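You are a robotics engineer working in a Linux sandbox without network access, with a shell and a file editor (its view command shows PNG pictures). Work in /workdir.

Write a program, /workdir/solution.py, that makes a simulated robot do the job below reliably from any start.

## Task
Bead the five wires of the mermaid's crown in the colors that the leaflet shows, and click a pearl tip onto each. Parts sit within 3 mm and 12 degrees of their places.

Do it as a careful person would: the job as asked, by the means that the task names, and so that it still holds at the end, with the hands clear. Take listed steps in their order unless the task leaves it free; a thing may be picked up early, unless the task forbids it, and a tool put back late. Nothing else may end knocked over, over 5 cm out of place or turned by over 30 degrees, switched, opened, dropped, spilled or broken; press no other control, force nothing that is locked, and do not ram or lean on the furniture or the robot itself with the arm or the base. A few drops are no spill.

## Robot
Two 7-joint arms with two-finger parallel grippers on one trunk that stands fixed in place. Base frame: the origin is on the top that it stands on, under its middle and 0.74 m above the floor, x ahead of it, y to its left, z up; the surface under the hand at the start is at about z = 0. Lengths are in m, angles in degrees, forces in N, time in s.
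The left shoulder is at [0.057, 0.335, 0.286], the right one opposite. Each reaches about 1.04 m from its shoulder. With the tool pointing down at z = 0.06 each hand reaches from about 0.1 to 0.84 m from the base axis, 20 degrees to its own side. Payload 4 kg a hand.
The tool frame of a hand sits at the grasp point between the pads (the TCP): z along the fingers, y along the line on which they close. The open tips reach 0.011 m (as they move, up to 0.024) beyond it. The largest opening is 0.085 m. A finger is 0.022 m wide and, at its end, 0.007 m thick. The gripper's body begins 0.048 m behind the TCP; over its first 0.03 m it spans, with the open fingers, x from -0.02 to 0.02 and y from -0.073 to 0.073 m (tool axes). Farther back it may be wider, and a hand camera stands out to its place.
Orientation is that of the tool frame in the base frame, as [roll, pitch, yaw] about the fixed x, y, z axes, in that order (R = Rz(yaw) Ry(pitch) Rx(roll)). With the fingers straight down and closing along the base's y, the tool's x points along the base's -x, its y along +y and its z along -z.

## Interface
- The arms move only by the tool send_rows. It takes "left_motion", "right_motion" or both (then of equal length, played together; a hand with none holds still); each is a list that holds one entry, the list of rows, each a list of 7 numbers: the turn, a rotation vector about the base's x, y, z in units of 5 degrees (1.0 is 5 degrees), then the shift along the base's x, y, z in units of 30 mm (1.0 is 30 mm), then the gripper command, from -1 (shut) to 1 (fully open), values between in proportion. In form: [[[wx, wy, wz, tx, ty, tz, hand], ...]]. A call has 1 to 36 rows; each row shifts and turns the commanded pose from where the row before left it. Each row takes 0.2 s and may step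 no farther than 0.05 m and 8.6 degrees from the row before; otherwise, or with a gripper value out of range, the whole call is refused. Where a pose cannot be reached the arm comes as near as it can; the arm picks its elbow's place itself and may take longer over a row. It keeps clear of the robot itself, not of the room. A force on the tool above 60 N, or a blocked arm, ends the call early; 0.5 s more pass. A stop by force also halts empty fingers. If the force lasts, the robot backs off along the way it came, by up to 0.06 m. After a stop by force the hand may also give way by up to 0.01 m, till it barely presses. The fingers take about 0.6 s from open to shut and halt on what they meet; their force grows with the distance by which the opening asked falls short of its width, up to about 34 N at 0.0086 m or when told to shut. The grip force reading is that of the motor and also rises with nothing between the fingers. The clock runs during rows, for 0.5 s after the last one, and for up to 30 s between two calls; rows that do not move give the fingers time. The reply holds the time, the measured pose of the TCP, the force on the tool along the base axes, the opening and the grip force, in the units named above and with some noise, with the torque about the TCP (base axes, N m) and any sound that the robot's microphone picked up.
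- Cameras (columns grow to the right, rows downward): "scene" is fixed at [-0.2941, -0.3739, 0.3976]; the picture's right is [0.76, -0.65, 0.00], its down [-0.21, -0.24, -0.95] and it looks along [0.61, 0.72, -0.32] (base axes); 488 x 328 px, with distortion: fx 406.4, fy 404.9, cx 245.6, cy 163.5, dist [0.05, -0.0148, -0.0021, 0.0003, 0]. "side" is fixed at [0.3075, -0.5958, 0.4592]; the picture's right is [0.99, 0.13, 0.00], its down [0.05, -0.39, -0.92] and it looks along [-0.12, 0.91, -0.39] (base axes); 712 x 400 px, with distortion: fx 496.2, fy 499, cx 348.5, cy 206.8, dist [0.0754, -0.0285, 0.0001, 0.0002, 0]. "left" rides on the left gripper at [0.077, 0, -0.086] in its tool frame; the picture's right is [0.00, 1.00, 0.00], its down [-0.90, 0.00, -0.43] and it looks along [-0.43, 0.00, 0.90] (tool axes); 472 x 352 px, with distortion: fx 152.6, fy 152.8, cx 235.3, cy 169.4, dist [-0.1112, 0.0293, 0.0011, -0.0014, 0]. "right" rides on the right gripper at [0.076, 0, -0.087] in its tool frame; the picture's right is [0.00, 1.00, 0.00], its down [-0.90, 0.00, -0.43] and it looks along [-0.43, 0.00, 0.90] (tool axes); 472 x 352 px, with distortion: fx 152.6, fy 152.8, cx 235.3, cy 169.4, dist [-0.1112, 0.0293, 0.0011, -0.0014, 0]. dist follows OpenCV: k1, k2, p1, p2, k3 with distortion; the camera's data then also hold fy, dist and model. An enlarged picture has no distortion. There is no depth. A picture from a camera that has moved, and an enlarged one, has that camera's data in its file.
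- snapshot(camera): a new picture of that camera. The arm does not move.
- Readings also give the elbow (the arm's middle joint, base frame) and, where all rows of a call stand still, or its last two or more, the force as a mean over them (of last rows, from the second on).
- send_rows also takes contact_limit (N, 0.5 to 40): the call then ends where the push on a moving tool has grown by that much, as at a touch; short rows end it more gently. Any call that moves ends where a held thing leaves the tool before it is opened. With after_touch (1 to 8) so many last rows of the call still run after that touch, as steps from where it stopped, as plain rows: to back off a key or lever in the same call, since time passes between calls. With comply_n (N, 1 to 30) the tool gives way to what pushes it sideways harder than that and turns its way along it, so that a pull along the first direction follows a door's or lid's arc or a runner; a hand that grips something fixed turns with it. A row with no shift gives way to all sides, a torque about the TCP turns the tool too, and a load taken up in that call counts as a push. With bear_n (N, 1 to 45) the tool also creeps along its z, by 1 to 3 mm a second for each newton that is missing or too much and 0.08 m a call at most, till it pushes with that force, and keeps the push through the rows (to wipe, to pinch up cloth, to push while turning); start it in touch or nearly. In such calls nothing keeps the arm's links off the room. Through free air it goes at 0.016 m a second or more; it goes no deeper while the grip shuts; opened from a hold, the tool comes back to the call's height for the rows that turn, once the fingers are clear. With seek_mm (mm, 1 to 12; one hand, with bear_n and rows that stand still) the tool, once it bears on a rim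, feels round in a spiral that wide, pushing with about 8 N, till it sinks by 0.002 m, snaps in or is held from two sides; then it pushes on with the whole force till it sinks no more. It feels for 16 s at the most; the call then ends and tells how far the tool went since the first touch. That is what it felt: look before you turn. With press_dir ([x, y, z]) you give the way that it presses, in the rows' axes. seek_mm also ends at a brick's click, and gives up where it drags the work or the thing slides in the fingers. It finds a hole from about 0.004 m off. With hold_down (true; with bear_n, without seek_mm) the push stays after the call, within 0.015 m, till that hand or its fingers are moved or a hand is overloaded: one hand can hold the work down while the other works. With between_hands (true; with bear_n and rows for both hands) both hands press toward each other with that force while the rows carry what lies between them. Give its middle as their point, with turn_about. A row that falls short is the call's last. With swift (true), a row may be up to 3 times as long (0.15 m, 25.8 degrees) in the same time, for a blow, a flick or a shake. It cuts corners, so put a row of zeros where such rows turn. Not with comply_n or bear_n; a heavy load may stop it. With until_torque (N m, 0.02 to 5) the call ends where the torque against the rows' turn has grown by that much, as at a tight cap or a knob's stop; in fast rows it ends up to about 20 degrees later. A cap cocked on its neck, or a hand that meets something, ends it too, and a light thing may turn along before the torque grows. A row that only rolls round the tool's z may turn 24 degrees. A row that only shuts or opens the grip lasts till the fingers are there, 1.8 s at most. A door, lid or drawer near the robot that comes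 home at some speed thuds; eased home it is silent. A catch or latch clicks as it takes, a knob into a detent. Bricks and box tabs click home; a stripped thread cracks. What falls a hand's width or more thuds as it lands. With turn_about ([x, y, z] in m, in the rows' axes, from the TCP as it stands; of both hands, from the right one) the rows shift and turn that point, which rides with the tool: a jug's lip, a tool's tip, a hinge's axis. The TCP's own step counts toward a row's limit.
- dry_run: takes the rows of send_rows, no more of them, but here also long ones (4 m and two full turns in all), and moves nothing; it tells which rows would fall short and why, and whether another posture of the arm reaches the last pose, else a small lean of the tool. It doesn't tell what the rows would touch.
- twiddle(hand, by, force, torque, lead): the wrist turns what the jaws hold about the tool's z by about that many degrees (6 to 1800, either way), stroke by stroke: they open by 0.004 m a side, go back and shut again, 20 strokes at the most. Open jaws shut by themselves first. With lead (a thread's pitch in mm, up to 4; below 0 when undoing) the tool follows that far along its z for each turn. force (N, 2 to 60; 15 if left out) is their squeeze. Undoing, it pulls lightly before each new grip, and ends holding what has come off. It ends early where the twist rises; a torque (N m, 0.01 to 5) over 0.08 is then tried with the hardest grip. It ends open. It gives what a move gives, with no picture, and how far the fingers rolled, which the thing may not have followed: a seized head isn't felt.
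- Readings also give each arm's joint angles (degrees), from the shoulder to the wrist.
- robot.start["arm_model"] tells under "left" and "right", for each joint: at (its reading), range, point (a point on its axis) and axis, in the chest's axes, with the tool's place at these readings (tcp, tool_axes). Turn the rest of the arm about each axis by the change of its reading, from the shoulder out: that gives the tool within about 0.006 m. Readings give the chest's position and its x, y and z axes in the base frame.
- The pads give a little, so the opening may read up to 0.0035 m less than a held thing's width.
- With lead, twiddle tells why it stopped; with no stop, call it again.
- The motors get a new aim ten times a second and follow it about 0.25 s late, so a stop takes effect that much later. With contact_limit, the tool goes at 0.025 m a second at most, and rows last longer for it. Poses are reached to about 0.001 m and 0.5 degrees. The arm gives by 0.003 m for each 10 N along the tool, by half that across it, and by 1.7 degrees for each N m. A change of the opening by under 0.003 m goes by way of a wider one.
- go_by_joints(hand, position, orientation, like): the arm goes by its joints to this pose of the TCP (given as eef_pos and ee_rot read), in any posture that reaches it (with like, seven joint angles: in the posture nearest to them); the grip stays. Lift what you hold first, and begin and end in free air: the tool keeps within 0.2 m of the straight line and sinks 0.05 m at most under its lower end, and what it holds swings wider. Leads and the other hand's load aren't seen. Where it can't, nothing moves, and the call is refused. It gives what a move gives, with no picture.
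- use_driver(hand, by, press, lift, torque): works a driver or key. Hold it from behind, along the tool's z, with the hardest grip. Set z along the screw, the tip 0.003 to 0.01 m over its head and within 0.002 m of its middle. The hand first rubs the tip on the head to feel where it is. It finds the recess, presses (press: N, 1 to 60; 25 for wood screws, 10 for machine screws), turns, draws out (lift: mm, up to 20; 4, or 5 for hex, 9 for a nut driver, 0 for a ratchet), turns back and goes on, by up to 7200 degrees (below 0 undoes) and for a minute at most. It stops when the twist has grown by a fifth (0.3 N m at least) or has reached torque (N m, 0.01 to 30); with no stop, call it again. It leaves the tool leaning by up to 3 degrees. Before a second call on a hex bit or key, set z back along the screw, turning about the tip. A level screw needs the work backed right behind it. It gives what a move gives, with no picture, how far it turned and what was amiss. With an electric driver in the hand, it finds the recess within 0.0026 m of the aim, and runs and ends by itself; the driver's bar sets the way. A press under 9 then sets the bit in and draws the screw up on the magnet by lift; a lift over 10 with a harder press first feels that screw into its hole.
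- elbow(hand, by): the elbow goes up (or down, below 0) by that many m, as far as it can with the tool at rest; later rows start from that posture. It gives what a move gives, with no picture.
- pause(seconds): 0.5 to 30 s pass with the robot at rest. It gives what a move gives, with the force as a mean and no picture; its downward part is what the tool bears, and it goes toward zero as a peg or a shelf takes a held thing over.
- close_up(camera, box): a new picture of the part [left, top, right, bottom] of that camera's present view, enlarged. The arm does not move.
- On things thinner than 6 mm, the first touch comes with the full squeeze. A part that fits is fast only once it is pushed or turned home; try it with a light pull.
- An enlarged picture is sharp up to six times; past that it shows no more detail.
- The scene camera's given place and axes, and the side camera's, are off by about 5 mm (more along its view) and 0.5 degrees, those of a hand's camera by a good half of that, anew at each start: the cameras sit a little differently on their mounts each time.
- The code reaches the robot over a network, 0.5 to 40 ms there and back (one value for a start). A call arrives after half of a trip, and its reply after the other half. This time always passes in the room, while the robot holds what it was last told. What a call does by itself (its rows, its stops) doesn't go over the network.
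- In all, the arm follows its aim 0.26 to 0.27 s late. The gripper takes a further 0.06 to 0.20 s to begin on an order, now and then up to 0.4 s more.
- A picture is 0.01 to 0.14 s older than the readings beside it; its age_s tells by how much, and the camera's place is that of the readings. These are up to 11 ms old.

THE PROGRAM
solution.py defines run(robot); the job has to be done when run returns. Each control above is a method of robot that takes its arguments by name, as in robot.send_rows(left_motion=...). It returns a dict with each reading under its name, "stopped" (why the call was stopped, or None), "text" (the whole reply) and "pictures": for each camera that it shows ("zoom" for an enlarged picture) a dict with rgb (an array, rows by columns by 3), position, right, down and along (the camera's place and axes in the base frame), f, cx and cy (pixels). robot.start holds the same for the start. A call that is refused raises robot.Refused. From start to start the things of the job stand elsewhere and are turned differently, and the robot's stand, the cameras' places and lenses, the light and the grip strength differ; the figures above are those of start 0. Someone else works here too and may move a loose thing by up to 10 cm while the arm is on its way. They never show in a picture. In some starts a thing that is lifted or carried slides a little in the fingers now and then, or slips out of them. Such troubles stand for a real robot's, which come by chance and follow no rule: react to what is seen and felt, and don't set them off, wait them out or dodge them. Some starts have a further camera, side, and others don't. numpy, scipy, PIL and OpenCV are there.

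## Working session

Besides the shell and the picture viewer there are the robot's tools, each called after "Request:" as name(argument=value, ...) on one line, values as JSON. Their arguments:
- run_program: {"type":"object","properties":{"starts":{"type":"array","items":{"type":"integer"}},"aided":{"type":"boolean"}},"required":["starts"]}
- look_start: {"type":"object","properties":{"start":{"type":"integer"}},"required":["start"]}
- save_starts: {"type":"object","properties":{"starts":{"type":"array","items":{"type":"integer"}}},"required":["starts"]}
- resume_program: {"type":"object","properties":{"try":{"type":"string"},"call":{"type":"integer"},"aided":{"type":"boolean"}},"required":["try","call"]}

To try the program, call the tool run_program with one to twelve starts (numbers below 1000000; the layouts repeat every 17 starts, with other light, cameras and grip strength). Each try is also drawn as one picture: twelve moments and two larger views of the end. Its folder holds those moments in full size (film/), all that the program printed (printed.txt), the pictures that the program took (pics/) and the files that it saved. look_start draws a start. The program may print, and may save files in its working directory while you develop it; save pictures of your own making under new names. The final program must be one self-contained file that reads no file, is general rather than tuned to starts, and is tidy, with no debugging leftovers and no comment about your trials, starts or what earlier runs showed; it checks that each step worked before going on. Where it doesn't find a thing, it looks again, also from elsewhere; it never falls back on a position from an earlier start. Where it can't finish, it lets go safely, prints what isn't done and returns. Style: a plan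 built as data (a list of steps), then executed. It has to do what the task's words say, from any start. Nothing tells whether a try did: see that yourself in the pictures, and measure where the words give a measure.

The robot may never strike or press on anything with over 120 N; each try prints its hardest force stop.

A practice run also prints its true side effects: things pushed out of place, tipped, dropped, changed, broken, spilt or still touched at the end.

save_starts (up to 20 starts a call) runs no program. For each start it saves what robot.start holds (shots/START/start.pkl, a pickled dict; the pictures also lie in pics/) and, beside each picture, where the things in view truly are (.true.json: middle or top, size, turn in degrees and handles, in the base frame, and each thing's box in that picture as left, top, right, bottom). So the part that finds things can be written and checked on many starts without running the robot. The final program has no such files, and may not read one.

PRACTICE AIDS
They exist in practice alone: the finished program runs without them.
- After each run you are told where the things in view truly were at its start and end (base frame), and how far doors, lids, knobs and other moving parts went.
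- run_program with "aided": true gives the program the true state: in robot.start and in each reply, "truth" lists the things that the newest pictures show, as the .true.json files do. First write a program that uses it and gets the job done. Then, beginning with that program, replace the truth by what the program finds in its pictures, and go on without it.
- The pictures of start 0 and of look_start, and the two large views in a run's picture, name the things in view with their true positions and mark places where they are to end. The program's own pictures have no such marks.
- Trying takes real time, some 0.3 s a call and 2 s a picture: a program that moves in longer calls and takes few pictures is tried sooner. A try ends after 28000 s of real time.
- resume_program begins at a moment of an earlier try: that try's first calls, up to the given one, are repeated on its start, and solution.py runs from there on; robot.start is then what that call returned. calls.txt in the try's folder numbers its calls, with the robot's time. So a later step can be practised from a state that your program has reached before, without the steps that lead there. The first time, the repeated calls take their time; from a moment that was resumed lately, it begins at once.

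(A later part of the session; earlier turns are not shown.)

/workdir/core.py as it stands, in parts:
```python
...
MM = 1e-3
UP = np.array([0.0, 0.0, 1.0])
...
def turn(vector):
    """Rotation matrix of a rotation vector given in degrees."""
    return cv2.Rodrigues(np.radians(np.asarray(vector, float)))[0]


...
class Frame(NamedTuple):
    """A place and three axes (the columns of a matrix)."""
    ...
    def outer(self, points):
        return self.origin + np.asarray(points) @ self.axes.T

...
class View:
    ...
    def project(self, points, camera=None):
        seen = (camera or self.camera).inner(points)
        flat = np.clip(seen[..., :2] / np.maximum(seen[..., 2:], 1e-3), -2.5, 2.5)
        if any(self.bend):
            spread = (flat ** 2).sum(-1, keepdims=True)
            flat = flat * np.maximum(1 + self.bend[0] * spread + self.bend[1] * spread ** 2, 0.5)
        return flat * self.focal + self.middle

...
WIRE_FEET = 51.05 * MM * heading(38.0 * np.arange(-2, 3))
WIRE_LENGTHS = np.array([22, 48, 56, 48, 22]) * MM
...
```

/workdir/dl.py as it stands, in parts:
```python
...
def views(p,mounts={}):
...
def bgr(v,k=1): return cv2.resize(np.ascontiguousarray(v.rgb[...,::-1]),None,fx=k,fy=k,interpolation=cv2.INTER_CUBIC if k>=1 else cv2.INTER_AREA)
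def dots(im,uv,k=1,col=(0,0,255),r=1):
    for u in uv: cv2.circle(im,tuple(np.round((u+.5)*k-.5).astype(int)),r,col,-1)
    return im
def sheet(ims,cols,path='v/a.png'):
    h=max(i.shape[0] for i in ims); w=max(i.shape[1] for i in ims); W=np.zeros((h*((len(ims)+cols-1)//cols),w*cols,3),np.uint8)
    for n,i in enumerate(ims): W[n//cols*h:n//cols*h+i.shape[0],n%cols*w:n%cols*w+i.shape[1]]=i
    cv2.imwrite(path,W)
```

View /workdir/v/a.png

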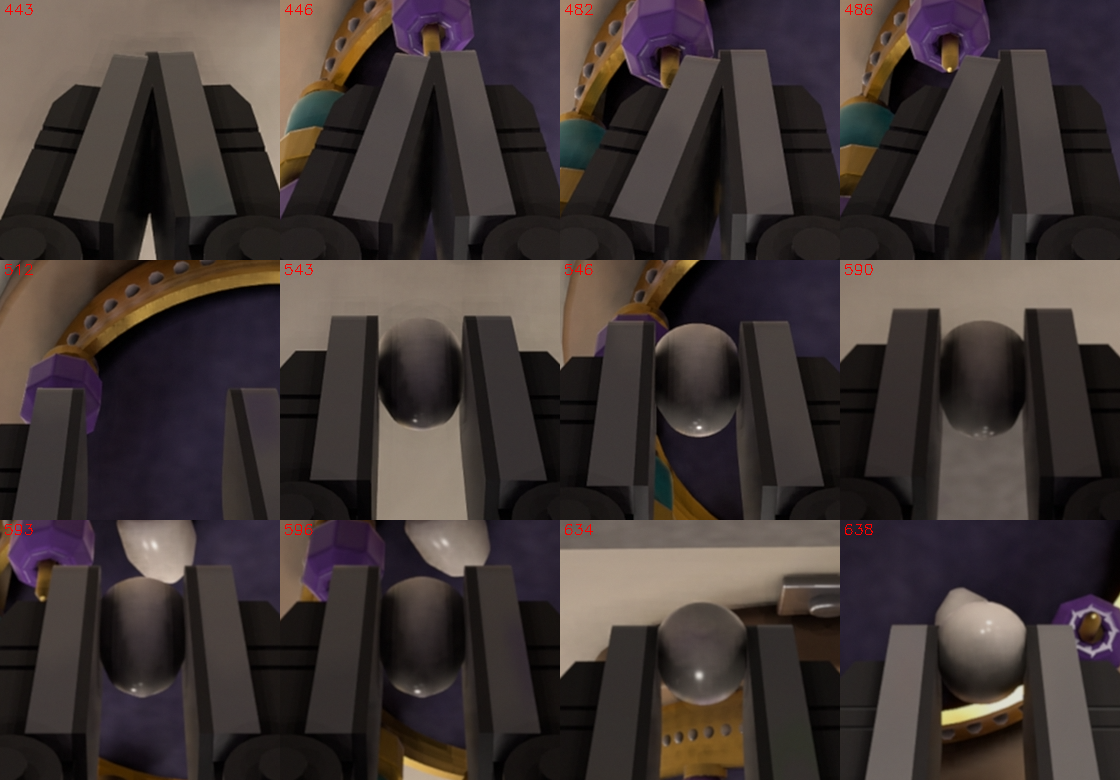

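```bash
cd /workdir
cat > t7.py <<'EOF'
from dl import *
V,A,C=views('runs/010_start0',{'left':np.array([0.44e-3,3.86e-3,-0.82e-3,-0.02,0.35,-0.04]),'right':np.array([-0.13e-3,1.39e-3,0.65e-3,0.01,0.15,-0.06])})
f=Frame(np.array([326.2,215.5,39.6])*MM,turn([0,0,170.9])); ims=[]
for v in [v for v in V if 44<v.call<64][1:6:2]:
    for w in range(5):
        tip=f.outer(WIRE_FEET[w])+WIRE_LENGTHS[w]*UP; u=v.project(tip)
        im=cv2.getRectSubPix(bgr(v),(36,36),tuple(map(float,u))); im=cv2.resize(im,None,fx=6,fy=6,interpolation=cv2.INTER_CUBIC)
        pts=np.array([tip+d*MM*UP for d in (-2,-1,0,1,2)]); dots(im,v.project(pts)-u+17.5,6,r=2); dots(im,np.array([[17.5,17.5]]),6,(0,255,0),2); ims.append(im)
sheet(ims,5)
EOF
python t7.py
```

```text
(no output)
```

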